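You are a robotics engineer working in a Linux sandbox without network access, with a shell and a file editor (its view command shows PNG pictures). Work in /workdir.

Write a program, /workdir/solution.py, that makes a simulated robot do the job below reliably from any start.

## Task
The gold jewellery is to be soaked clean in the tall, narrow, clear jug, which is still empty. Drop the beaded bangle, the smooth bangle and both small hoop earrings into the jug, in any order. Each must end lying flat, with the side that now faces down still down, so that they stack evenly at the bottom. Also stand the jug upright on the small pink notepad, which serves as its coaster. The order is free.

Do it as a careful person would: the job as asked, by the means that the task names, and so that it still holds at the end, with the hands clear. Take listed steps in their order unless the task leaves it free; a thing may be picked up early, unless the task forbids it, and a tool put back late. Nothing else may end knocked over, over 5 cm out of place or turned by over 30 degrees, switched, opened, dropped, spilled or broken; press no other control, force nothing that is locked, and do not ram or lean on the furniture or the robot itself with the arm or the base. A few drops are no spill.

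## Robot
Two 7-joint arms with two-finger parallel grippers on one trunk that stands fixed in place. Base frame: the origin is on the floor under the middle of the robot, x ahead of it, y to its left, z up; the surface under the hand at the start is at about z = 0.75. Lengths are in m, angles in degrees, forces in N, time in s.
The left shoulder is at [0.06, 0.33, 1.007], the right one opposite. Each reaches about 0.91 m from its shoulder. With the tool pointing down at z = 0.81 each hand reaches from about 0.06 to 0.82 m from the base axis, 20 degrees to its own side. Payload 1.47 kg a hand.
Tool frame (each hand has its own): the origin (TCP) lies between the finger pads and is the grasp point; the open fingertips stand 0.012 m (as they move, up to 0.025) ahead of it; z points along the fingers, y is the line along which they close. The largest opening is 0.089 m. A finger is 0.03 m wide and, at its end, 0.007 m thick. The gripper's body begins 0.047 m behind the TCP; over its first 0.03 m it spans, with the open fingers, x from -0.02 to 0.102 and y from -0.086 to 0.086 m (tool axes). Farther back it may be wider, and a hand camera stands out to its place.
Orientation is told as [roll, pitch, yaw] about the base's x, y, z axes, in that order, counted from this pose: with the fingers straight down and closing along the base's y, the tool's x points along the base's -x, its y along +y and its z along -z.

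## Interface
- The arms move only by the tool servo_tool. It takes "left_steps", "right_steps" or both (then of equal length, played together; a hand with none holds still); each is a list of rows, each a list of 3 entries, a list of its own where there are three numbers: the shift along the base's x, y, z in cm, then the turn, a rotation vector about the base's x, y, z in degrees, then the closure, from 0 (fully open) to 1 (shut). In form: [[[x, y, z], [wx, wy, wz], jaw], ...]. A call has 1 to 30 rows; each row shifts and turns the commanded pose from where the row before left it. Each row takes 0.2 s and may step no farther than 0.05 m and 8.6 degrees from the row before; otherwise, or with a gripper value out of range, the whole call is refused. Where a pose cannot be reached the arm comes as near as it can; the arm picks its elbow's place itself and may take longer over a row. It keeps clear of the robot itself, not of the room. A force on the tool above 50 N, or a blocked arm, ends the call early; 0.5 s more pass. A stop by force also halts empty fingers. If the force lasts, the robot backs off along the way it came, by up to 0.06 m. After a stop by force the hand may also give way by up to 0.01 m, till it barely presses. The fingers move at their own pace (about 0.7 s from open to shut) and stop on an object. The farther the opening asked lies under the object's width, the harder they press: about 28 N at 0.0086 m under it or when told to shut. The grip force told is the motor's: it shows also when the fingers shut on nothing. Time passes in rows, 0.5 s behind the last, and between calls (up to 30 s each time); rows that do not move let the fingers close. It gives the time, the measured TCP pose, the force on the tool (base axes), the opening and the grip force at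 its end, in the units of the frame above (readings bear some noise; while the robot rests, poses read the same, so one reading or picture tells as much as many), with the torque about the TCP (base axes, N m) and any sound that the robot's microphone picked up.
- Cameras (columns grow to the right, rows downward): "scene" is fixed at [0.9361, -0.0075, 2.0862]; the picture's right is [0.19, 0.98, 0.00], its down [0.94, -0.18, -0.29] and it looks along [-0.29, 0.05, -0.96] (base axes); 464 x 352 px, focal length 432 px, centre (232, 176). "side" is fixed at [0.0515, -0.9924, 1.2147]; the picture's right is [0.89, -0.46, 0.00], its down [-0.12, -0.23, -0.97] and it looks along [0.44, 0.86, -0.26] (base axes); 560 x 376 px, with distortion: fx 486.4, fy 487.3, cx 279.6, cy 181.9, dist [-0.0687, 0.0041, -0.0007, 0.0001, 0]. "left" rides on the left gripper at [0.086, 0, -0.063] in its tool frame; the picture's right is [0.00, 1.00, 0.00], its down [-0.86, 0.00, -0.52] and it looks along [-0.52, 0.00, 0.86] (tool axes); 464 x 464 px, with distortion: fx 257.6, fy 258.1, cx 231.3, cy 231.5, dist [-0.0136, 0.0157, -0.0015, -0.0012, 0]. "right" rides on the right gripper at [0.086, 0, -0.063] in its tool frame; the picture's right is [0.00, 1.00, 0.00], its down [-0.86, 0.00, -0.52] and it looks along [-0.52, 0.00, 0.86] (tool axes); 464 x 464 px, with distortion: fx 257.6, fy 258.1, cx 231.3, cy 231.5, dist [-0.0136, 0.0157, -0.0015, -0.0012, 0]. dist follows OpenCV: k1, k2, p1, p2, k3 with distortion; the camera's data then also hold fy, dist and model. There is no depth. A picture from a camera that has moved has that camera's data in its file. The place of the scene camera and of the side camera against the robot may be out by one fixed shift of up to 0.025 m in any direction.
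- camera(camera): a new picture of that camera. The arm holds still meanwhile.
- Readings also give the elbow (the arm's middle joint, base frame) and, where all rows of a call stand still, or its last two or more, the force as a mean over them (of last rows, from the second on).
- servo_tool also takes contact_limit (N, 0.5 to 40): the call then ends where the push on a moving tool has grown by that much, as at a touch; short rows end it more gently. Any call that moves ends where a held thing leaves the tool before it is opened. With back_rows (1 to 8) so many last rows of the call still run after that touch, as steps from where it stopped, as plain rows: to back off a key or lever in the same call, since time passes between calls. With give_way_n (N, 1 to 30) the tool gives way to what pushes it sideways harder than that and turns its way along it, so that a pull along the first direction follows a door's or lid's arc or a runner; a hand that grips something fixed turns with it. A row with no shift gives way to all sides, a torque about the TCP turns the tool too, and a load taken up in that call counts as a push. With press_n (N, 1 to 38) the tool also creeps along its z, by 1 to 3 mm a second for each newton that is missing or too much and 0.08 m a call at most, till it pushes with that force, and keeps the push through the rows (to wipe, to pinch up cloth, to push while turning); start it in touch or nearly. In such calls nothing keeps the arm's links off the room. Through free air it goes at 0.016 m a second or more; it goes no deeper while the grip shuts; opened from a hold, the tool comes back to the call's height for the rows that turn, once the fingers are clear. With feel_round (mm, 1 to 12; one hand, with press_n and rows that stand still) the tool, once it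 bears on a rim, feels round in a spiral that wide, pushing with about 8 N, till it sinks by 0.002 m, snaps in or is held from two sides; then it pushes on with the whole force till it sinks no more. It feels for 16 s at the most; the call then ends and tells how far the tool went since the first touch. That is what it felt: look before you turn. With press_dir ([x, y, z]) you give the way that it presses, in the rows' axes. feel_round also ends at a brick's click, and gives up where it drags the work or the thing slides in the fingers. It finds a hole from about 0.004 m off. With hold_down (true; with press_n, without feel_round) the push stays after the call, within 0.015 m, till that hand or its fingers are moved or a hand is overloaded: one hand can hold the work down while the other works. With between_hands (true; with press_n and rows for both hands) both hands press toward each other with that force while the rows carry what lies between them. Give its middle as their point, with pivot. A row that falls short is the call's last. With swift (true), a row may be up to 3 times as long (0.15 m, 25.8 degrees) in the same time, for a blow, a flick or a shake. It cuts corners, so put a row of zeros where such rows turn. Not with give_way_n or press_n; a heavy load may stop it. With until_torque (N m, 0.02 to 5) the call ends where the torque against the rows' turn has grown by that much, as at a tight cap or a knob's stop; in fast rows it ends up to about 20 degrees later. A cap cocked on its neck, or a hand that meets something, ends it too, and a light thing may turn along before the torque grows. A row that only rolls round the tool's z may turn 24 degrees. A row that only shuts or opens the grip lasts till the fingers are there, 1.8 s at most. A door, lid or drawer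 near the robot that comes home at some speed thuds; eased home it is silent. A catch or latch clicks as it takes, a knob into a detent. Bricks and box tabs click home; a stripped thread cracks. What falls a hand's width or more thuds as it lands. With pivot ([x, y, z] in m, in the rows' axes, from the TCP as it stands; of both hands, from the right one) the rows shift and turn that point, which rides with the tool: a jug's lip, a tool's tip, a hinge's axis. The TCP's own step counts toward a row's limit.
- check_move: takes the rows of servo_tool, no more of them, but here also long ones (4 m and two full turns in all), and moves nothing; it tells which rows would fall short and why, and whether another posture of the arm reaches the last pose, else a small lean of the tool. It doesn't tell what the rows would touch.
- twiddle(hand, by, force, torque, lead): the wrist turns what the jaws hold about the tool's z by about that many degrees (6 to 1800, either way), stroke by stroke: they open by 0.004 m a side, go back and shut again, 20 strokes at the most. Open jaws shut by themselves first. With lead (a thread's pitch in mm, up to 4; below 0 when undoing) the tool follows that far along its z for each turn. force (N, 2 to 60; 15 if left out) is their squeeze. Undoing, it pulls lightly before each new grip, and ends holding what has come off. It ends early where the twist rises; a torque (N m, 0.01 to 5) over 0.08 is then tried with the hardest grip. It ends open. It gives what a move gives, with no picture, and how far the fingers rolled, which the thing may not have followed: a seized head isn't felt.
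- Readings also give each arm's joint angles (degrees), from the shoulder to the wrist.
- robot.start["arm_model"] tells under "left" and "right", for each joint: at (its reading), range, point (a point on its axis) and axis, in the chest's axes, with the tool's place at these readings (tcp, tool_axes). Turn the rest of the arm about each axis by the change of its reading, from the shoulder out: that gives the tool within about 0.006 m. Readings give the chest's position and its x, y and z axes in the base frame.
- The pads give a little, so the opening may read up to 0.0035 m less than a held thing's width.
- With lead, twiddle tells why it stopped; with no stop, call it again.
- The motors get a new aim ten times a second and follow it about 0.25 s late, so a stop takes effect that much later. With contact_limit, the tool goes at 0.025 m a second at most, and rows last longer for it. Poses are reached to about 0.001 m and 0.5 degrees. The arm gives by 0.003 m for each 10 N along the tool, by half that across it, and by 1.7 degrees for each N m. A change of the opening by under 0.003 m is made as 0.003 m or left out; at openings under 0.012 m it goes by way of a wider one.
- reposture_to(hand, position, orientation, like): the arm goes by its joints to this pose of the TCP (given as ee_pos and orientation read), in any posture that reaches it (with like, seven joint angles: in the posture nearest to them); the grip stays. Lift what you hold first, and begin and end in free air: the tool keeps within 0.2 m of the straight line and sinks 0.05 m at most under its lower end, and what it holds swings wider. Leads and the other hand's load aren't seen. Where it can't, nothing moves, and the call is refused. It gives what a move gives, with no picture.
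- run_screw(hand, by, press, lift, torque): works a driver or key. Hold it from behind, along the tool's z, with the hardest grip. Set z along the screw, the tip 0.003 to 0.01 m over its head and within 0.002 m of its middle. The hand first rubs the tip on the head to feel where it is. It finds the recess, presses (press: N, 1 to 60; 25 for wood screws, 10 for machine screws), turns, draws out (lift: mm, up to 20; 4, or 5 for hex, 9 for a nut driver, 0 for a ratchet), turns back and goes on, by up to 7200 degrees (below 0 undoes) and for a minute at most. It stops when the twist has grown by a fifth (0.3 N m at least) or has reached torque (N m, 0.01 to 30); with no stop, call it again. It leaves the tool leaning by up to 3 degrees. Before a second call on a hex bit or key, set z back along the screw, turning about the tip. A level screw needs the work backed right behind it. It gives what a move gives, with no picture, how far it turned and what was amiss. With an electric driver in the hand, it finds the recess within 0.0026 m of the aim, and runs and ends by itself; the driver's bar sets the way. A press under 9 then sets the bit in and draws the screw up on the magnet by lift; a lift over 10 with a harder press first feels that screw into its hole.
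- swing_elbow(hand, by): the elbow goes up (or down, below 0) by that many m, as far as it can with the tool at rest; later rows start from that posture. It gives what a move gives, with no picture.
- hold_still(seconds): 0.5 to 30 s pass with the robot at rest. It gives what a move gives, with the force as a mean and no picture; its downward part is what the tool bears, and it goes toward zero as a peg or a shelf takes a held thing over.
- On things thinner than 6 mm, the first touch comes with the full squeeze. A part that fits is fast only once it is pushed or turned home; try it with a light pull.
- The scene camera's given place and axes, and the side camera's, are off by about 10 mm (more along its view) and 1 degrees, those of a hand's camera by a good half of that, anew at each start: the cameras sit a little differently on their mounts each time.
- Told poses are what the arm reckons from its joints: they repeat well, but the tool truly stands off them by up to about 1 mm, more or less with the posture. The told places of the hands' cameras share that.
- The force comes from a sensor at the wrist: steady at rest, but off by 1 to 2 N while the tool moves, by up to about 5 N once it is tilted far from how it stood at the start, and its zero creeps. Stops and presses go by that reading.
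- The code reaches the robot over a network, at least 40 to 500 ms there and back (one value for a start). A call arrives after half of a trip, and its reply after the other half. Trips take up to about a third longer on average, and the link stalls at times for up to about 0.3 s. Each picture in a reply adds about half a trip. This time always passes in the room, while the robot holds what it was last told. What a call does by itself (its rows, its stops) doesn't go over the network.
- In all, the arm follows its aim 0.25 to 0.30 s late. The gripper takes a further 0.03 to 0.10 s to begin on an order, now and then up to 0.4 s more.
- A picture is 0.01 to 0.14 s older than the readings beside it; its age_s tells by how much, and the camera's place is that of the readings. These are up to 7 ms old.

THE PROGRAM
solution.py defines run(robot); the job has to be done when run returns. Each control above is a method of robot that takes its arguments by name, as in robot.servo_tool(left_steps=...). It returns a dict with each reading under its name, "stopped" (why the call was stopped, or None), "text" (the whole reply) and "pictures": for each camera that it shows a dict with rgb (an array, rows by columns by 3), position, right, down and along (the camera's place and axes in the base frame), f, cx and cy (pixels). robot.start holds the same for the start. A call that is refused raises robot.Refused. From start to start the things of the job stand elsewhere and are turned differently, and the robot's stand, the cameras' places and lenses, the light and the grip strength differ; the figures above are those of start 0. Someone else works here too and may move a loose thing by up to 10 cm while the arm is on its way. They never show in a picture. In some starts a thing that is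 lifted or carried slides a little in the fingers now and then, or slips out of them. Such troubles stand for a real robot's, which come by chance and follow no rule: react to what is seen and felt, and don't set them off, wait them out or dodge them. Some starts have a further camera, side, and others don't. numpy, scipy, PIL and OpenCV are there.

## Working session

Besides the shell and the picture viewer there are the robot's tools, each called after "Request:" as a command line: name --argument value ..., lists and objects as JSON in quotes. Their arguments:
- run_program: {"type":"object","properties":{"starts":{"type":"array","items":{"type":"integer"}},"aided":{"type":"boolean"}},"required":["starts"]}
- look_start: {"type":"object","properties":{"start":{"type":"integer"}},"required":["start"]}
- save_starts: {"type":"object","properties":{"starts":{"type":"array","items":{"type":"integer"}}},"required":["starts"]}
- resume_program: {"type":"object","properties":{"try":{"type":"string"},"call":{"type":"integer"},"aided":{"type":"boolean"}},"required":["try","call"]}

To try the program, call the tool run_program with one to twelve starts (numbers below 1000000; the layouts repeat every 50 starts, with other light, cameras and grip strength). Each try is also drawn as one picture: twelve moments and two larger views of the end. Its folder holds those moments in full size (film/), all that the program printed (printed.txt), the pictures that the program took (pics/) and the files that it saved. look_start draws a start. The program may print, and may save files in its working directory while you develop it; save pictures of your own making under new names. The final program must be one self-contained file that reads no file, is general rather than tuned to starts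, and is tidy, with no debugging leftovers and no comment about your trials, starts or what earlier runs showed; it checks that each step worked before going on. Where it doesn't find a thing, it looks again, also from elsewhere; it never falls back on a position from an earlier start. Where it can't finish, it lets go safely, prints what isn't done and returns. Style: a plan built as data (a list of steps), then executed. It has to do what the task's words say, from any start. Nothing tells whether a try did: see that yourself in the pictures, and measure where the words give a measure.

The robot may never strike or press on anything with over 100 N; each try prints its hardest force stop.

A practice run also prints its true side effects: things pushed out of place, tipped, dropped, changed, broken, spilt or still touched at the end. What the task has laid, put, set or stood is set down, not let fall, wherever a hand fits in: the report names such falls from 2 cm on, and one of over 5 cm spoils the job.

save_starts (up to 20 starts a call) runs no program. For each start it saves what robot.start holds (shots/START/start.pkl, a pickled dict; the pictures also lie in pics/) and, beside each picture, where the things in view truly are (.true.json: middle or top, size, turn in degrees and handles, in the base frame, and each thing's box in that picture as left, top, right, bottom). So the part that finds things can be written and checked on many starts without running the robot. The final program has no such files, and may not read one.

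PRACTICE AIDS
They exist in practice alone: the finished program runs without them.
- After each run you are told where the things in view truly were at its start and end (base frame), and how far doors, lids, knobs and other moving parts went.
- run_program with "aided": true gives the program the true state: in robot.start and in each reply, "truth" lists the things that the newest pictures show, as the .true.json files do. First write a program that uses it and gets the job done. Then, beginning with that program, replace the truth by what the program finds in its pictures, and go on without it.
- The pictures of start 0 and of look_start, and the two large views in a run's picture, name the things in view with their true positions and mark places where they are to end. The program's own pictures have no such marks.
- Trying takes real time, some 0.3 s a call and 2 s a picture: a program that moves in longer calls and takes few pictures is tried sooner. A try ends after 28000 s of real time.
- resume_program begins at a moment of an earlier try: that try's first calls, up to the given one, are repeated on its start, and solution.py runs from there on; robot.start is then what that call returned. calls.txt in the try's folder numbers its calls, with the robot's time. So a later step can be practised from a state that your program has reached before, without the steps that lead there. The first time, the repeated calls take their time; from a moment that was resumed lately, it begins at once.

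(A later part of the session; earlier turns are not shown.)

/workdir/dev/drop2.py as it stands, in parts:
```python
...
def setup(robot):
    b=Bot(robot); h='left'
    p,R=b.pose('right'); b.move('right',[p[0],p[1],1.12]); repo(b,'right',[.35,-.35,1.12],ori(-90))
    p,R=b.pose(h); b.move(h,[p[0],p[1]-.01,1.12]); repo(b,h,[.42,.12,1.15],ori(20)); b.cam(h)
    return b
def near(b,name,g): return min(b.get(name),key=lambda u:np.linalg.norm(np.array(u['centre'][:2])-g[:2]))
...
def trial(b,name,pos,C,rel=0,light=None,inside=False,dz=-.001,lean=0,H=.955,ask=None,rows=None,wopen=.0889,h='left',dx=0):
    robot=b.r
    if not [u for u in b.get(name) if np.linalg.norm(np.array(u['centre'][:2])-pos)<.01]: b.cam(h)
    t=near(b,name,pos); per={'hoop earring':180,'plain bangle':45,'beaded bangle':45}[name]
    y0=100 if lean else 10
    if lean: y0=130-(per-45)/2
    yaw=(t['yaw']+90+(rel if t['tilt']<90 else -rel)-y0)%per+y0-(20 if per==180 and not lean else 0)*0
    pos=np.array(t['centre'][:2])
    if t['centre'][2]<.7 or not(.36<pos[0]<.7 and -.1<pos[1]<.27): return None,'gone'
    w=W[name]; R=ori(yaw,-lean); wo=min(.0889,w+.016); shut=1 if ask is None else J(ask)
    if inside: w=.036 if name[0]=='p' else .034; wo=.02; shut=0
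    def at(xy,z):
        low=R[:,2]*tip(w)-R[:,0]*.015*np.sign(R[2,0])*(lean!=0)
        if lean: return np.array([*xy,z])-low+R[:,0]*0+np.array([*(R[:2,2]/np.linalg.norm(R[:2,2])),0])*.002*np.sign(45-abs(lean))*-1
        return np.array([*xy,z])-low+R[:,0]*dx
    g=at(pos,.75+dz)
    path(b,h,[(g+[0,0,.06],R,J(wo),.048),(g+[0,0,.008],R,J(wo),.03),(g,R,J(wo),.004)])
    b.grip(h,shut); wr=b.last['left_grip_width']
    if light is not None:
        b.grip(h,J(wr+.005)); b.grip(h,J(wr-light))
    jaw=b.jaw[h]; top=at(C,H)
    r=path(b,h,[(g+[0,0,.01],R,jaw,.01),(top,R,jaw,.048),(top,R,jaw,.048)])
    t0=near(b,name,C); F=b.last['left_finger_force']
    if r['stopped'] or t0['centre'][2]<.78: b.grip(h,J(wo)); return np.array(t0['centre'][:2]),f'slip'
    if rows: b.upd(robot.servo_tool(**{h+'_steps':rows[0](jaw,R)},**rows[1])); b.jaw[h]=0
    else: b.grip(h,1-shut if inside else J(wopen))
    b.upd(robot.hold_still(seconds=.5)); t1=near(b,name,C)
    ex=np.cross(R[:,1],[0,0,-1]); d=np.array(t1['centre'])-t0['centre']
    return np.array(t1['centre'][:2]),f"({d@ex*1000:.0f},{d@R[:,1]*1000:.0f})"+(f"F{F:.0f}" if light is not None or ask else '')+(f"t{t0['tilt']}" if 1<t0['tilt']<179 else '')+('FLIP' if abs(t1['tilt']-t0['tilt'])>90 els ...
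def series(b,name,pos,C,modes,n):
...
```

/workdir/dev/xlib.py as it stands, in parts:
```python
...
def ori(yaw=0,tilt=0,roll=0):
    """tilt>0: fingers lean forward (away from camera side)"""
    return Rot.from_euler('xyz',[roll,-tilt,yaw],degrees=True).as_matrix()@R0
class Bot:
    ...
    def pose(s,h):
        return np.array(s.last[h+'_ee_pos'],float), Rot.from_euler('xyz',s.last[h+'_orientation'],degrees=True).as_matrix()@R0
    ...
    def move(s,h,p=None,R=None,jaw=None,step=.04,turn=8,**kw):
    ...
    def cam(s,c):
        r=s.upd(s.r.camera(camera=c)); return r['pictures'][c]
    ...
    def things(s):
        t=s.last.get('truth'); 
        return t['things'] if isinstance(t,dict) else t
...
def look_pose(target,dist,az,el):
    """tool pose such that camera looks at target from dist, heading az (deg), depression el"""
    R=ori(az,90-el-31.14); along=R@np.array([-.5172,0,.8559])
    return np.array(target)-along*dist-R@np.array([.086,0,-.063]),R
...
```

Request:
run_program --starts '[32]' --aided true

```text
start 32: the program ran to its end; ended at 505 s after 340 calls; force stops 0; side effects: none; picture: runs/014_start32/film.png
truly, at the start (base frame, m): beaded bangle middle [0.589, 0.258, 0.755], turned -10.0 degrees; jug top [0.481, -0.186, 0.758], turned 49.0 degrees; plain bangle middle [0.395, 0.099, 0.753], turned 177.0 degrees; hoop earring middle [0.488, 0.299, 0.752], turned -79.0 degrees; hoop earring middle [0.388, 0.014, 0.752], turned -148.0 degrees; water jug middle [0.497, -0.168, 0.855], turned 49.0 degrees; spiral notepad middle [0.816, -0.035, 0.754], turned -152.0 degrees; notebook cover middle [0.49, -0.473, 0.757], turned to 0.0 degrees (shut 178.0, open 0.0); trinket dish middle [0.643, 0.365, 0.759],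 turned 0.0 degrees; scented candle middle [0.768, 0.247, 0.806], turned -40.0 degrees
truly, at the end (base frame, m): beaded bangle middle [0.59, 0.261, 0.755], turned -11.0 degrees; jug top [0.48, -0.194, 0.758], turned 54.0 degrees; plain bangle middle [0.389, 0.2, 0.753], turned 155.0 degrees; hoop earring middle [0.488, 0.299, 0.752], turned -79.0 degrees; hoop earring middle [0.386, -0.144, 0.752], turned -97.0 degrees; water jug middle [0.495, -0.175, 0.855], turned 54.0 degrees; spiral notepad middle [0.816, -0.035, 0.754], turned -152.0 degrees; scented candle middle [0.768, 0.247, 0.806], turned -40.0 degrees; trinket dish middle [0.643, 0.365, 0.759], turned 0.0 degrees; notebook cover middle [0.49, -0.473, 0.757], turned to 0.0 degrees (shut 178.0, open 0.0); round tray middle [0.825, 0.288, 0.757], turned 0.0 degrees; scented candle middle [0.865, 0.268, 0.8], turned -75.0 degrees; ribbon marker middle [0.355, -0.546, 0.733]; scented candle middle [0.812, 0.342, 0.806], turned 0.0 degrees; green pen middle [0.513, -0.564, 0.763], turned -1.0 degrees
truly, parts that move: notebook cover turns from 178 (shut) to 0 (open) degrees: 0 at the start, 0 to 0 on the way, 0 at the end
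repo right [ -4. -35.  -0. 123.   0.  92. -94.] -> [ -4. -35.  -0. 123.   0.  92. -94.] err 0.0 dt 2.6
repo left [  30.  -10.   -0.   97.   -0.   92. -130.] -> [  30.  -10.    0.   97.   -0.   92. -130.] err 0.0 dt 1.6
inside t 12.6 [0.3952, 0.0993, 0.775] [-0.1, -0.1, 20.1] F [-0.1, 0.0, -0.2] T [0.0, -0.02, 0.01] w 0.0889 0.0 q [31.2, 9.6, 3.2, 142.3, -1.1, 28.0, -124.6]
{'name': 'plain bangle', 'centre': [0.392, 0.107, 0.753], 'size': [0.072, 0.072, 0.008], 'yaw': 176.0, 'tilt': 0, 'foot_top_z': [0.749, 0.757]}
inside t 14.7 [0.3949, 0.0997, 0.7981] [-0.2, -0.1, 19.6] F [0.2, 0.1, 0.0] T [0.0, 0.02, 0.0] w 0.0889 0.0 q [30.9, 5.8, 3.5, 142.0, -0.6, 32.0, -125.4]
{'name': 'plain bangle', 'centre': [0.392, 0.107, 0.753], 'size': [0.072, 0.072, 0.008], 'yaw': 176.0, 'tilt': 0, 'foot_top_z': [0.749, 0.757]}
   STOPPED stopped in row 3 (left hand): the held thing left the tool; the commanded pose is now the measured one
plain light.4 (-1,1)F0 (-1,-0)F2 (8,-20)F14 (0,0)F2 (0,-1)F0 (1,2)F4 slip (0,0)F3
plain light.7 deep (0,1)F3 (0,0)F2 (-1,1)F2 (0,0)F2 (0,0)F3 (-1,1)F2 (-0,1)F2 (0,0)F2
plain light.7 small (0,0)F3 (-1,-0)F2 (-9,-19)F2 (0,0)F2 (0,0)F1 (1,1)F4 slip (-0,-11)F0
   STOPPED stopped in row 1 (left hand): the held thing left the tool; the commanded pose is now the measured one
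beade light.7 (0,0)F0 (-1,-0)F0 (-1,1)F1 (0,0)F0 (0,0)F1 (0,0)F1 (0,0)F1 (0,0)F0 (0,0)F1 (0,0)F0 (1,3)F9 (1,0)F0
   STOPPED stopped in row 1 (left hand): the held thing left the tool; the commanded pose is now the measured one
hoop  rel90 (120,12)F5 (88,-18)F4 (-137,-2)F4 (117,-9)F5FLIP (176,157)F2FLIP
hoop  rel0 (18,21)F2 (-38,6)F2t2FLIP (61,12)F2 (8,-9)F2FLIP gone
```

```bash
cd /workdir; python3 - <<'E'
s=open('dev/drop2.py').read()
s=s.replace("b.jaw[h]=0\n","b.jaw[h]=0; tm=near(b,name,C); mid=f\"[z{(tm['centre'][2]-t0['centre'][2])*1000:.0f} t{tm['tilt']}]\" if tm['centre'][2]>.757 else ''\n")
s=s.replace("    if rows: b.upd","    mid=''\n    if rows: b.upd").replace("+(f\"F{F:.0f}\"","+mid+(f\"F{F:.0f}\"")
s=s.replace("    jaw=b.jaw[h]; top=at(C,H)\n","    jaw=b.jaw[h]; top=at(C,H); Fz=b.last['left_contact_force'][2]\n")
s=s.replace("    ex=np.cross","    if VERB: mid+=f\"d{(b0[2]-t0['centre'][2])*1000:.1f}N{Fz:.0f}g{(t0['yaw']-yaw)%360:.0f}\"\n    ex=np.cross").replace("    t0=near(b,name,C); F=","    b0=b.pose(h)[0]; t0=near(b,name,C); F=")
s="VERB=True\n"+s
open('dev/drop2.py','w').write(s)
E
cat > dev/e7.py <<'E'
def run(robot):
    b=setup(robot); h='left'; C=np.array([.53,.04]); R=ori(20)
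    one=(lambda j,R:[[[0,0,.02],Z,0]],{})
    name='hoop earring'
    for pos in [np.array([.388,.014]),np.array([.488,.299])]:
        b.move(h,[*(pos-[.0,.03]),1.0],R); b.cam(h)
        if pos[1]>.27: trial.__globals__['YMAX']=.35
        pos=series(b,name,pos,C,{'full90':dict(rel=90,H=.82,dz=-.005,rows=one),'full0':dict(rel=0,H=.82,dz=-.005,rows=one),'light90':dict(rel=90,light=.0007,H=.82,dz=-.005,rows=one),'light0':dict(rel=0,light=.0007,H=.82,dz=-.005,rows=one),'light45':dict(rel=45,light=.0007,H=.82,dz=-.005,rows=one)},6)
        if pos is not None: break
E
sed -i 's/-.1<pos\[1\]<.27/-.1<pos[1]<.31/' dev/drop2.py
cat dev/xlib.py dev/drop2.py dev/e7.py > solution.py
```

```text
(no output)
```

Request:
run_program --starts '[32]' --aided true

```text
start 32: the program ran to its end; ended at 322 s after 193 calls; force stops 0; side effects: none; picture: runs/015_start32/film.png
truly, at the start (base frame, m): beaded bangle middle [0.589, 0.258, 0.755], turned -10.0 degrees; jug top [0.481, -0.186, 0.758], turned 49.0 degrees; plain bangle middle [0.395, 0.099, 0.753], turned 177.0 degrees; hoop earring middle [0.488, 0.299, 0.752], turned -79.0 degrees; hoop earring middle [0.388, 0.014, 0.752], turned -148.0 degrees; water jug middle [0.497, -0.168, 0.855], turned 49.0 degrees; spiral notepad middle [0.816, -0.035, 0.754], turned -152.0 degrees; notebook cover middle [0.49, -0.473, 0.757], turned to 0.0 degrees (shut 178.0, open 0.0); trinket dish middle [0.643, 0.365, 0.759], turned 0.0 degrees; scented candle middle [0.768, 0.247, 0.806], turned -40.0 degrees
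truly, at the end (base frame, m): beaded bangle middle [0.589, 0.258, 0.755], turned -10.0 degrees; jug top [0.481, -0.186, 0.758], turned 49.0 degrees; plain bangle middle [0.395, 0.099, 0.753], turned 177.0 degrees; hoop earring middle [0.488, 0.299, 0.752], turned -79.0 degrees; hoop earring middle [0.55, 0.037, 0.752], turned -2.0 degrees; water jug middle [0.497, -0.168, 0.855], turned 49.0 degrees; spiral notepad middle [0.816, -0.035, 0.754], turned -152.0 degrees; scented candle middle [0.768, 0.247, 0.806], turned -40.0 degrees; trinket dish middle [0.643, 0.365, 0.759], turned 0.0 degrees; round tray middle [0.825, 0.288, 0.757], turned 0.0 degrees; notebook cover middle [0.49, -0.473, 0.757], turned to 0.0 degrees (shut 178.0, open 0.0); scented candle middle [0.865, 0.268, 0.8], turned -75.0 degrees; scented candle middle [0.812, 0.342, 0.806], turned 0.0 degrees; ribbon marker middle [0.355, -0.546, 0.733]; green pen middle [0.513, -0.564, 0.763], turned -1.0 degrees
truly, parts that move: notebook cover turns from 178 (shut) to 0 (open) degrees: 0 at the start, 0 to 0 on the way, 0 at the end
repo right [ -4. -35.  -0. 123.   0.  92. -94.] -> [ -4. -35.   0. 123.  -0.  92. -94.] err 0.0 dt 2.6
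repo left [  30.  -10.   -0.   97.   -0.   92. -130.] -> [  30.  -10.    0.   97.    0.   92. -130.] err 0.0 dt 1.5
   STOPPED stopped in row 21 (left hand): the held thing left the tool; the commanded pose is now the measured one
hoop  full90 (5,1)d22.2N12g180FLIP (18,1)d22.2N10g180FLIP (-28,-86)d21.5N9g184t8FLIP (-16,-3)d22.8N9g0FLIP (-12,-5)d22.1N9g0FLIP (-18,0)d22.6N11g359FLIP
hoop  full0 (4,-7)d22.6N10g270FLIP (-1,-10)d22.8N9g270FLIP (0,-16)d22.2N10g270FLIP (-0,-7)d23.1N12g270FLIP (1,17)d22.7N9g91FLIP (-2,12)d23.1N9g90FLIP
hoop  light90 (16,-1)d22.6N0g181F2FLIP (16,0)d22.6N0g182F2FLIP (-8,-2)d22.7N0g1F2FLIP (-17,1)d22.7N0g359F2FLIP (-10,-1)d22.2N-0g0F2FLIP (-9,-0)d22.6N0g0F2FLIP
hoop  light0 (-1,-7)d22.7N0g270F2FLIP (0,-2)d22.4N0g270F2FLIP (1,3)d22.8N0g270F3FLIP (-8,2)d22.3N-0g270F3FLIP (1,4)d22.6N0g90F2FLIP (-2,9)d22.8N0g90F3FLIP
hoop  light45 (12,-12)d22.5N-0g225F2 (9,-6)d22.2N0g224F3 (-12,-0)d21.9N0g45F2 (9,-4)d22.5N0g224F2 (10,-8)d22.5N0g225F2 (22,-7)d22.3N-0g224F3
```

```bash
cd /workdir && ls && cat dev/xlib.py && cat dev/drop2.py && cat dev/e7.py && cat dev/e4.py
```

```text
dev
montage.py
pics
runs
shots
solution.py
start0
truth.py
import numpy as np, pickle, time
from scipy.spatial.transform import Rotation as Rot
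R0=np.diag([-1.,1,-1])
def ori(yaw=0,tilt=0,roll=0):
    """tilt>0: fingers lean forward (away from camera side)"""
    return Rot.from_euler('xyz',[roll,-tilt,yaw],degrees=True).as_matrix()@R0
class Bot:
    def __init__(s,robot):
        s.r=robot; s.last=robot.start; s.jaw={'left':0.,'right':0.}; s.truth=robot.start.get('truth'); s.log=[]
    def pose(s,h):
        return np.array(s.last[h+'_ee_pos'],float), Rot.from_euler('xyz',s.last[h+'_orientation'],degrees=True).as_matrix()@R0
    def upd(s,r):
        s.last={**s.last,**r}
        if r.get('stopped'): print('   STOPPED',r['stopped'])
        return r
    def rows(s,h,p,R,jaw,step,turn):
        p0,Ra=s.pose(h); d=np.array(p)-p0; w=Rot.from_matrix(R@Ra.T).as_rotvec(degrees=True)
        n=int(max(1,np.ceil(np.linalg.norm(d)/step),np.ceil(np.linalg.norm(w)/turn)))
        return [[(d*100/n).tolist(),(w/n).tolist(),jaw] for _ in range(n)]
    def move(s,h,p=None,R=None,jaw=None,step=.04,turn=8,**kw):
        p0,Ra=s.pose(h)
        p=p0 if p is None else p; R=Ra if R is None else R
        if jaw is not None: s.jaw[h]=jaw
        rows=s.rows(h,p,R,s.jaw[h],step,turn)
        while rows:
            r=s.upd(s.r.servo_tool(**{h+'_steps':rows[:30]},**kw)); rows=rows[30:]
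            if r.get('stopped'): break
        p1,R1=s.pose(h); e=np.linalg.norm(p1-p)
        if e>0.006: print('   off',h,np.round(p1-p,4),np.round(Rot.from_matrix(R@R1.T).as_rotvec(degrees=True),1))
        return r
    def grip(s,h,jaw,n=1):
        s.jaw[h]=jaw
        return s.upd(s.r.servo_tool(**{h+'_steps':[[[0,0,0],[0,0,0],jaw]]*n}))
    def cam(s,c):
        r=s.upd(s.r.camera(camera=c)); return r['pictures'][c]
    def st(s,h,tag=''):
        L=s.last; print(tag,'t',L['time'],L[h+'_ee_pos'],L[h+'_orientation'],'F',L[h+'_contact_force'],'T',L[h+'_ft_torque'],'w',L[h+'_grip_width'],L[h+'_finger_force'],'q',L[h+'_joint angles'])
    def things(s):
        t=s.last.get('truth'); 
        return t['things'] if isinstance(t,dict) else t
    def get(s,name): return [t for t in s.things() if t['name']==name]
def look_pose(target,dist,az,el):
    """tool pose such that camera looks at target from dist, heading az (deg), depression el"""
    R=ori(az,90-el-31.14); along=R@np.array([-.5172,0,.8559])
    return np.array(target)-along*dist-R@np.array([.086,0,-.063]),R
from scipy.optimize import least_squares
def fk(m,q):
    R=np.eye(3); t=np.zeros(3); pts=[]
    for a,p,ax,qi in zip(m['at'],m['point'],m['axis'],q):
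        p=np.array(p); ax=np.array(ax)/np.linalg.norm(ax)
        pts.append(R@p+t)
        Q=Rot.from_rotvec(ax*np.radians(qi-a)).as_matrix()
        t=t+R@(p-Q@p); R=R@Q
    o=np.array([0,0,1.007])
    return R@np.array(m['tcp'])+t+o, R@np.array(m['tool_axes']).T, np.array(pts)+o
def ik(m,h,p,R):
    sg=1 if h=='left' else -1
    az=np.degrees(np.arctan2(p[1]-.33*sg,p[0]-.06))
    yaw=np.degrees(np.arctan2(-R[0,1],R[1,1]))
    q0=np.array([-az*sg,10,0,90,0,80,((yaw-az)%360-180)*sg])
    def f(q):
        a,B,_=fk(m,q); return np.r_[(a-p)*100,Rot.from_matrix(B@R.T).as_rotvec()*20,q[2]*.002]
    lo,hi=np.array(m['range']).T
    s=least_squares(f,np.clip(q0,lo+1,hi-1),bounds=(lo,hi)); return s.x,np.abs(s.fun[:6]).max()
def repo(b,h,p,R):
    q,e=ik(b.r.start['arm_model'][h] if 'arm_model' in b.r.start else MODEL[h],h,np.array(p),R)
    t=b.last['time']
    r=b.upd(b.r.reposture_to(hand=h,position=list(map(float,p)),orientation=Rot.from_matrix(R@R0).as_euler('xyz',degrees=True).tolist(),like=q.tolist()))
    print('repo',h,np.round(q),'->',np.round(b.last[h+'_joint angles']),'err',round(e,3),'dt',round(b.last['time']-t,1))
def tip(w):
    y=.035465-(.0889-w)/2; return .012+np.sqrt(.055**2-y*y)-.042
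def J(w): return float(np.clip(1-w/.0889,0,1))
VERB=True
W={'hoop earring':.035,'plain bangle':.068,'beaded bangle':.077}
Z=[0,0,0]
def setup(robot):
    b=Bot(robot); h='left'
    p,R=b.pose('right'); b.move('right',[p[0],p[1],1.12]); repo(b,'right',[.35,-.35,1.12],ori(-90))
    p,R=b.pose(h); b.move(h,[p[0],p[1]-.01,1.12]); repo(b,h,[.42,.12,1.15],ori(20)); b.cam(h)
    return b
def near(b,name,g): return min(b.get(name),key=lambda u:np.linalg.norm(np.array(u['centre'][:2])-g[:2]))
def path(b,h,legs,**kw):
    p0,Ra=b.pose(h); rows=[]
    for p,R,jaw,step in legs:
        d=np.array(p)-p0; w=Rot.from_matrix(R@Ra.T).as_rotvec(degrees=True)
        n=int(max(1,np.ceil(np.linalg.norm(d)/step),np.ceil(np.linalg.norm(w)/8.4)))
        rows+=[[(d*100/n).tolist(),(w/n).tolist(),jaw] for _ in range(n)]; p0,Ra=np.array(p),R; b.jaw[h]=jaw
    while rows:
        r=b.upd(b.r.servo_tool(**{h+'_steps':rows[:30]},**kw)); rows=rows[30:]
        if r['stopped']: break
    return r
def trial(b,name,pos,C,rel=0,light=None,inside=False,dz=-.001,lean=0,H=.955,ask=None,rows=None,wopen=.0889,h='left',dx=0):
    robot=b.r
    if not [u for u in b.get(name) if np.linalg.norm(np.array(u['centre'][:2])-pos)<.01]: b.cam(h)
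    t=near(b,name,pos); per={'hoop earring':180,'plain bangle':45,'beaded bangle':45}[name]
    y0=100 if lean else 10
    if lean: y0=130-(per-45)/2
    yaw=(t['yaw']+90+(rel if t['tilt']<90 else -rel)-y0)%per+y0-(20 if per==180 and not lean else 0)*0
    pos=np.array(t['centre'][:2])
    if t['centre'][2]<.7 or not(.36<pos[0]<.7 and -.1<pos[1]<.31): return None,'gone'
    w=W[name]; R=ori(yaw,-lean); wo=min(.0889,w+.016); shut=1 if ask is None else J(ask)
    if inside: w=.036 if name[0]=='p' else .034; wo=.02; shut=0
    def at(xy,z):
        low=R[:,2]*tip(w)-R[:,0]*.015*np.sign(R[2,0])*(lean!=0)
        if lean: return np.array([*xy,z])-low+R[:,0]*0+np.array([*(R[:2,2]/np.linalg.norm(R[:2,2])),0])*.002*np.sign(45-abs(lean))*-1
        return np.array([*xy,z])-low+R[:,0]*dx
    g=at(pos,.75+dz)
    path(b,h,[(g+[0,0,.06],R,J(wo),.048),(g+[0,0,.008],R,J(wo),.03),(g,R,J(wo),.004)])
    b.grip(h,shut); wr=b.last['left_grip_width']
    if light is not None:
        b.grip(h,J(wr+.005)); b.grip(h,J(wr-light))
    jaw=b.jaw[h]; top=at(C,H); Fz=b.last['left_contact_force'][2]
    r=path(b,h,[(g+[0,0,.01],R,jaw,.01),(top,R,jaw,.048),(top,R,jaw,.048)])
    b0=b.pose(h)[0]; t0=near(b,name,C); F=b.last['left_finger_force']
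    if r['stopped'] or t0['centre'][2]<.78: b.grip(h,J(wo)); return np.array(t0['centre'][:2]),f'slip'
    mid=''
    if rows: b.upd(robot.servo_tool(**{h+'_steps':rows[0](jaw,R)},**rows[1])); b.jaw[h]=0; tm=near(b,name,C); mid=f"[z{(tm['centre'][2]-t0['centre'][2])*1000:.0f} t{tm['tilt']}]" if tm['centre'][2]>.757 else ''
    else: b.grip(h,1-shut if inside else J(wopen))
    b.upd(robot.hold_still(seconds=.5)); t1=near(b,name,C)
    if VERB: mid+=f"d{(b0[2]-t0['centre'][2])*1000:.1f}N{Fz:.0f}g{(t0['yaw']-yaw)%360:.0f}"
    ex=np.cross(R[:,1],[0,0,-1]); d=np.array(t1['centre'])-t0['centre']
    return np.array(t1['centre'][:2]),f"({d@ex*1000:.0f},{d@R[:,1]*1000:.0f})"+mid+(f"F{F:.0f}" if light is not None or ask else '')+(f"t{t0['tilt']}" if 1<t0['tilt']<179 else '')+('FLIP' if abs(t1['tilt']-t0['tilt'])>90 else '')
def series(b,name,pos,C,modes,n):
    res={}
    for k in range(n):
        for lab,m in modes.items():
            if pos is None: break
            m=dict(m)
            if isinstance(m.get('rel'),list): m['rel']=m['rel'][k%len(m['rel'])]
            pos,s=trial(b,name,pos,C,**m); res.setdefault(lab,[]).append(s)
    for m,v in res.items(): print(name[:5],m,' '.join(v))
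    return pos
def run(robot):
    b=setup(robot); h='left'; C=np.array([.53,.04]); R=ori(20)
    one=(lambda j,R:[[[0,0,.02],Z,0]],{})
    name='hoop earring'
    for pos in [np.array([.388,.014]),np.array([.488,.299])]:
        b.move(h,[*(pos-[.0,.03]),1.0],R); b.cam(h)
        if pos[1]>.27: trial.__globals__['YMAX']=.35
        pos=series(b,name,pos,C,{'full90':dict(rel=90,H=.82,dz=-.005,rows=one),'full0':dict(rel=0,H=.82,dz=-.005,rows=one),'light90':dict(rel=90,light=.0007,H=.82,dz=-.005,rows=one),'light0':dict(rel=0,light=.0007,H=.82,dz=-.005,rows=one),'light45':dict(rel=45,light=.0007,H=.82,dz=-.005,rows=one)},6)
        if pos is not None: break
def run(robot):
    b=Bot(robot); h='left'
    seen={}
    def absorb():
        for t in b.things(): seen[(t['name'],tuple(np.round(t.get('centre',t.get('top')),2)))]=t
    absorb()
    p,R=b.pose('right'); b.move('right',[p[0],p[1],1.12]); repo(b,'right',[.35,-.35,1.12],ori(-90))
    p,R=b.pose(h); b.move(h,[p[0],p[1]-.01,1.12]); repo(b,h,[.45,.2,1.15],ori(20)); b.cam(h); absorb()
    T=list(seen.values()); j=[t for t in T if t['name']=='water jug'][0]
    a=np.radians(j['yaw']); c=np.array(j['centre'][:2])-.024*np.array([np.cos(a),np.sin(a)])
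    j=[t for t in T if t['name']=='jug']
    if j: c=np.array(j[0]['top'][:2])
    E=[t for t in T if t['name']=='hoop earring']; P=[t for t in T if t['name']=='plain bangle']; B=[t for t in T if t['name']=='beaded bangle']
    def show():
        pass
        for t in b.things():
            if 'bangle' in t['name'] or 'earring' in t['name']:
                d=np.array(t['centre'][:2])-c
                if np.linalg.norm(d)<.07: print('   IN',t['name'],np.round(d*1000),t['centre'][2],'tilt',t['tilt'],t['foot_top_z'])
    axis=None
    for t,w,off in [(E[0],.035,.021),(E[1],.035,-.021),(P[0],.068,0),(B[0],.073,0)]:
      for attempt in range(3):
        g=np.array(t['centre'][:2]); yaw=20
        if off: yaw=(t['yaw']+10)%180-10
        R=ori(yaw); wo=min(.0889,w+.018)
        b.move(h,[*g,1.0],R,jaw=J(wo)); b.move(h,[*g,.75+tip(wo)+.005],R)
        b.move(h,[*g,.75+tip(w)-.001],R,step=.002)
        b.grip(h,1); L=b.last; print(t['name'],'tilt',t['tilt'],L['left_grip_width'],L['left_finger_force'],L['left_contact_force'])
        r=b.move(h,[*g,.80],R,step=.015)
        if not r['stopped']: r=b.move(h,[*g,1.0],R)
        R=ori(20)
        if not r['stopped']: r=b.move(h,[*c,1.0],R)
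        b.cam(h)
        me=min(b.get(t['name']),key=lambda u:np.linalg.norm(np.array(u['centre'])-b.pose(h)[0])); d=np.array(me['centre'])-b.pose(h)[0]; print('  held',np.round(d,4),me['tilt'])
        if b.last['left_grip_width']<.02:
            b.move(h,[.42,.12,1.15],ori(20)); b.cam(h)
            t=[u for u in b.get(t['name']) if np.linalg.norm(np.array(u['centre'][:2])-c)>.05 and (off<=0 or np.linalg.norm(np.array(u['centre'])-E[1]['centre'])>.005)][0]; continue
        tgt=c+off*R[:2,0]-d[:2]
        b.move(h,[*tgt,.962+tip(w)],R,step=.01); b.move(h,[*tgt,.962+tip(w)],R)
        b.grip(h,J(wo)); b.move(h,[*tgt,1.03],R); show(); print(); break
    p,R=look_pose([*c,.96],.15,20,90); b.move(h,p+[0,0,.02],R); b.cam(h)
```

```bash
cd /workdir && cat dev/vis.py truth.py montage.py && ls runs && cat runs/015*/printed.txt | head -80
```

```text
import json,cv2,numpy as np
def load(f):
    p=json.load(open(f.replace('.png','.json')))
    p={k:(np.array(v) if isinstance(v,list) else v) for k,v in p.items()}
    p['rgb']=cv2.imread(f)[:,:,::-1].copy(); return p
def proj(p,X):
    d=X-p['position']; z=d@p['along']; x=d@p['right']/z; y=d@p['down']/z
    if 'dist' in p:
        k1,k2,p1,p2,k3=p['dist']; r2=x*x+y*y; k=1+k1*r2+k2*r2*r2+k3*r2**3
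        x,y=x*k+2*p1*x*y+p2*(r2+2*x*x),y*k+p1*(r2+2*y*y)+2*p2*x*y
    return np.stack([p['cx']+p['f']*x,p['cy']+p.get('fy',p['f'])*y],-1)
def rect(p,o,ex,ey,xr,yr,res=.0005,grid=.01):
    xs=np.arange(xr[0],xr[1],res); ys=np.arange(yr[1],yr[0],-res)
    X=np.array(o)+xs[None,:,None]*np.array(ex)+ys[:,None,None]*np.array(ey)
    uv=proj(p,X).astype(np.float32)
    im=cv2.remap(p['rgb'][:,:,::-1].copy(),uv[...,0],uv[...,1],cv2.INTER_CUBIC)
    if grid:
        for gx in np.arange(np.ceil(xr[0]/grid),xr[1]/grid):
            for gy in np.arange(np.ceil(yr[0]/grid),yr[1]/grid):
                big=gx%5==0 and gy%5==0
                cv2.circle(im,(int(round((gx*grid-xr[0])/res)),int(round((yr[1]-gy*grid)/res))),2 if big else 1,(0,0,255) if big else (255,120,0),-1)
    return im
import json,glob,pickle,numpy as np
def things(s):
    out=[]
    for f in sorted(glob.glob(f'/workdir/shots/{s}/pics/*.true.json')):
        for t in json.load(open(f))['things']:
            key=(t['name'],tuple(t.get('centre',t.get('top'))))
            if key not in [(o['name'],tuple(o.get('centre',o.get('top')))) for o in out]: out.append(t)
    return out
def start(s): return pickle.load(open(f'/workdir/shots/{s}/start.pkl','rb'))
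if __name__=='__main__':
  for s in range(40):
    T=things(s);d=start(s)
    line=f'{s:2d} {"S" if "side" in d["pictures"] else "-"} '
    for n in ['jug','spiral notepad','beaded bangle','plain bangle','hoop earring','trinket dish']:
        for t in T:
            if t['name']==n:
                c=t.get('centre',t.get('top'))
                line+=f"{n[:3]}({c[0]:.2f},{c[1]:.2f}" + (f",{c[2]:.3f},{t['yaw']:.0f}) " if n in('jug','spiral notepad') else ') ')
    print(line)
  sz={}
  for s in range(40):
    for t in things(s): sz.setdefault(t['name'],set()).add(tuple(t.get('size',[])))
  print(sz)
import sys,cv2,numpy as np
def montage(files,cols,scale=1.0,labels=None):
    ims=[]
    for i,f in enumerate(files):
        im=cv2.imread(f) if isinstance(f,str) else f
        if im is None: continue
        im=cv2.resize(im,None,fx=scale,fy=scale,interpolation=cv2.INTER_CUBIC if scale>1 else cv2.INTER_AREA)
        lab=labels[i] if labels else (f if isinstance(f,str) else str(i))
        cv2.putText(im,str(lab)[-34:],(3,14),0,0.45,(0,0,0),3);cv2.putText(im,str(lab)[-34:],(3,14),0,0.45,(0,255,255),1)
        ims.append(im)
    h=max(i.shape[0] for i in ims);w=max(i.shape[1] for i in ims)
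    rows=(len(ims)+cols-1)//cols
    M=np.zeros((rows*h,cols*w,3),np.uint8)
    for k,im in enumerate(ims): M[k//cols*h:k//cols*h+im.shape[0],k%cols*w:k%cols*w+im.shape[1]]=im
    return M
if __name__=='__main__':
    cv2.imwrite(sys.argv[1],montage(sys.argv[4:],int(sys.argv[2]),float(sys.argv[3])))
003_start2
004_start23
005_start23
006_start19
007_start19
008_start25
008_start27
008_start32
009_start10
009_start19
009_start20
009_start21
009_start29
010_start27
011_start30
012_start32
013_start32
014_start32
015_start32
repo right [ -4. -35.  -0. 123.   0.  92. -94.] -> [ -4. -35.   0. 123.  -0.  92. -94.] err 0.0 dt 2.6
repo left [  30.  -10.   -0.   97.   -0.   92. -130.] -> [  30.  -10.    0.   97.    0.   92. -130.] err 0.0 dt 1.5
   STOPPED stopped in row 21 (left hand): the held thing left the tool; the commanded pose is now the measured one
hoop  full90 (5,1)d22.2N12g180FLIP (18,1)d22.2N10g180FLIP (-28,-86)d21.5N9g184t8FLIP (-16,-3)d22.8N9g0FLIP (-12,-5)d22.1N9g0FLIP (-18,0)d22.6N11g359FLIP
hoop  full0 (4,-7)d22.6N10g270FLIP (-1,-10)d22.8N9g270FLIP (0,-16)d22.2N10g270FLIP (-0,-7)d23.1N12g270FLIP (1,17)d22.7N9g91FLIP (-2,12)d23.1N9g90FLIP
hoop  light90 (16,-1)d22.6N0g181F2FLIP (16,0)d22.6N0g182F2FLIP (-8,-2)d22.7N0g1F2FLIP (-17,1)d22.7N0g359F2FLIP (-10,-1)d22.2N-0g0F2FLIP (-9,-0)d22.6N0g0F2FLIP
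hoop  light0 (-1,-7)d22.7N0g270F2FLIP (0,-2)d22.4N0g270F2FLIP (1,3)d22.8N0g270F3FLIP (-8,2)d22.3N-0g270F3FLIP (1,4)d22.6N0g90F2FLIP (-2,9)d22.8N0g90F3FLIP
hoop  light45 (12,-12)d22.5N-0g225F2 (9,-6)d22.2N0g224F3 (-12,-0)d21.9N0g45F2 (9,-4)d22.5N0g224F2 (10,-8)d22.5N0g225F2 (22,-7)d22.3N-0g224F3
```

```bash
cd /workdir && cat > dev/e8.py <<'EOF'
def run(robot):
    b=setup(robot); h='left'; C=np.array([.45,.12]); R=ori(20)
    one=(lambda j,R:[[[0,0,.02],Z,0]],{})
    for name,poss in [('hoop earring',[np.array([.388,.014]),np.array([.488,.299])])]:
      for pos in poss:
        b.move(h,[*(pos-[.0,.03]),1.0],R); b.cam(h)
        pos=series(b,name,pos,C,{'full90':dict(rel=90,H=1.24,dz=-.005,rows=one),'light90':dict(rel=90,light=.0007,H=1.24,dz=-.005,rows=one),'full0':dict(rel=0,H=1.24,dz=-.005,rows=one),'light45':dict(rel=45,light=.0007,H=1.24,dz=-.005,rows=one)},3)
EOF
sed -i 's/mid=f"\[z{(tm\[.centre.\]\[2\]-t0\[.centre.\]\[2\])\*1000:.0f} t{tm\[.tilt.\]}\]"/mid=f"[{np.round((np.array(tm[\x27centre\x27])-t0[\x27centre\x27])*1000)} t{t0[\x27tilt\x27]}>{tm[\x27tilt\x27]} y{t0[\x27yaw\x27]}>{tm[\x27yaw\x27]}]"/' dev/drop2.py && grep -n "mid=f" dev/drop2.py && cat dev/xlib.py dev/drop2.py dev/e8.py > solution.py && python3 -c "import solution" && python3 -c "
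from truth import *
for t in things(32): print(t)" | cut -c1-300 | head -20
```

```text
45:    if rows: b.upd(robot.servo_tool(**{h+'_steps':rows[0](jaw,R)},**rows[1])); b.jaw[h]=0; tm=near(b,name,C); mid=f"[{np.round((np.array(tm['centre'])-t0['centre'])*1000)} t{t0['tilt']}>{tm['tilt']} y{t0['yaw']}>{tm['yaw']}]" if tm['centre'][2]>.757 else ''
{'name': 'beaded bangle', 'centre': [0.589, 0.258, 0.755], 'size': [0.083, 0.083, 0.014], 'yaw': -10.0, 'tilt': 0, 'foot_top_z': [0.748, 0.763], 'box': [236, 230, 280, 267]}
{'name': 'jug', 'top': [0.481, -0.186, 0.758], 'size': [0.079, 0.079], 'yaw': 49.0}
{'name': 'plain bangle', 'centre': [0.395, 0.099, 0.753], 'size': [0.072, 0.072, 0.008], 'yaw': 177.0, 'tilt': 0, 'foot_top_z': [0.749, 0.757], 'box': [124, 102, 175, 156]}
{'name': 'hoop earring', 'centre': [0.488, 0.299, 0.752], 'size': [0.035, 0.038, 0.006], 'yaw': -79.0, 'tilt': 0, 'foot_top_z': [0.749, 0.755], 'box': [278, 183, 300, 205]}
{'name': 'hoop earring', 'centre': [0.388, 0.014, 0.752], 'size': [0.035, 0.038, 0.006], 'yaw': -148.0, 'tilt': 0, 'foot_top_z': [0.749, 0.755], 'box': [71, 109, 100, 138]}
{'name': 'water jug', 'centre': [0.497, -0.168, 0.855], 'size': [0.175, 0.119, 0.21], 'yaw': 49.0, 'tilt': 0, 'foot_top_z': [0.75, 0.96], 'handles': [[0.55, -0.107, 0.884]], 'box': [-4, 171, 13, 257]}
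{'name': 'spiral notepad', 'centre': [0.816, -0.035, 0.754], 'size': [0.125, 0.088, 0.009], 'yaw': -152.0, 'tilt': 0, 'foot_top_z': [0.75, 0.759], 'box': [107, 307, 153, 355]}
{'name': 'notebook cover', 'centre': [0.49, -0.473, 0.757], 'handles': [[0.49, -0.393, 0.754]], 'moves': 'turns', 'axis': [1.0, 0.0, 0.0], 'pivot': [0.49, -0.545, 0.764], 'now': 0.0, 'shut_open': [178.0, 0.0]}
{'name': 'trinket dish', 'centre': [0.643, 0.365, 0.759], 'size': [0.108, 0.092, 0.018], 'yaw': 0.0, 'tilt': 0, 'foot_top_z': [0.75, 0.768], 'box': [290, 253, 343, 298]}
{'name': 'scented candle', 'centre': [0.768, 0.247, 0.806], 'size': [0.088, 0.088, 0.1], 'yaw': -40.0, 'tilt': 0, 'foot_top_z': [0.756, 0.856], 'box': [226, 306, 276, 379]}
```

Request:
run_program --starts '[32]' --aided true

```text
start 32: the program ran to its end; ended at 34 s after 22 calls; force stops 0; side effects: hoop is still touched; hoop was dropped, not set down; picture: runs/016_start32/film.png
truly, at the start (base frame, m): beaded bangle middle [0.589, 0.258, 0.755], turned -10.0 degrees; jug top [0.481, -0.186, 0.758], turned 49.0 degrees; plain bangle middle [0.395, 0.099, 0.753], turned 177.0 degrees; hoop earring middle [0.488, 0.299, 0.752], turned -79.0 degrees; hoop earring middle [0.388, 0.014, 0.752], turned -148.0 degrees; water jug middle [0.497, -0.168, 0.855], turned 49.0 degrees; spiral notepad middle [0.816, -0.035, 0.754], turned -152.0 degrees; notebook cover middle [0.49, -0.473, 0.757], turned to 0.0 degrees (shut 178.0, open 0.0); trinket dish middle [0.643, 0.365, 0.759], turned 0.0 degrees; scented candle middle [0.768, 0.247, 0.806], turned -40.0 degrees
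truly, at the end (base frame, m): beaded bangle middle [0.589, 0.258, 0.755], turned -10.0 degrees; jug top [0.481, -0.186, 0.758], turned 49.0 degrees; plain bangle middle [0.395, 0.099, 0.753], turned 177.0 degrees; hoop earring middle [0.557, -0.136, 0.752], turned 31.0 degrees; hoop earring middle [-0.008, -0.103, 0.142], turned 64.0 degrees; water jug middle [0.497, -0.168, 0.855], turned 49.0 degrees; spiral notepad middle [0.816, -0.035, 0.754], turned -152.0 degrees; trinket dish middle [0.643, 0.365, 0.759], turned 0.0 degrees; scented candle middle [0.768, 0.247, 0.806], turned -40.0 degrees; scented candle middle [0.812, 0.342, 0.806], turned 0.0 degrees; notebook cover middle [0.49, -0.473, 0.757], turned to 0.0 degrees (shut 178.0, open 0.0); round tray middle [0.825, 0.288, 0.757], turned 0.0 degrees; scented candle middle [0.865, 0.268, 0.8], turned -75.0 degrees; ribbon marker middle [0.355, -0.546, 0.733]; green pen middle [0.513, -0.564, 0.763], turned -1.0 degrees
truly, parts that move: notebook cover turns from 178 (shut) to 0 (open) degrees: 0 at the start, 0 to 0 on the way, 0 at the end
repo right [ -4. -35.  -0. 123.   0.  92. -94.] -> [ -4. -35.  -0. 123.  -0.  92. -94.] err 0.0 dt 2.6
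repo left [  30.  -10.   -0.   97.   -0.   92. -130.] -> [  30.  -10.    0.   97.    0.   92. -130.] err 0.0 dt 1.5
hoop  full90 (-128,131)d22.4N11g181
hoop  light90 (271,-57)[[  99. -258. -473.] t0>43 y-79.0>47.0]d22.7N-0g180F2
hoop  full0 gone
hoop  full90 gone
```

```bash
cd /workdir && cat > dev/e9.py <<'EOF'
def run(robot):
    b=setup(robot); h='left'
    for pos in [(.388,.014),(.488,.299),(.395,.099),(.589,.258)]:
        b.move(h,[pos[0],pos[1],.9],ori(20),jaw=0); b.cam(h)
        for dist,el,az in [(.125,80,20),(.115,62,20),(.115,62,110)]:
            p,R=look_pose([*pos,.753],dist,az,el)
            p[2]=max(p[2],.79)
            b.move(h,p,R); b.move(h,p,R); b.cam(h)
        b.move(h,[pos[0],pos[1],.9],ori(20),jaw=0)
EOF
cat dev/xlib.py dev/drop2.py dev/e9.py > solution.py
```

```text
(no output)
```

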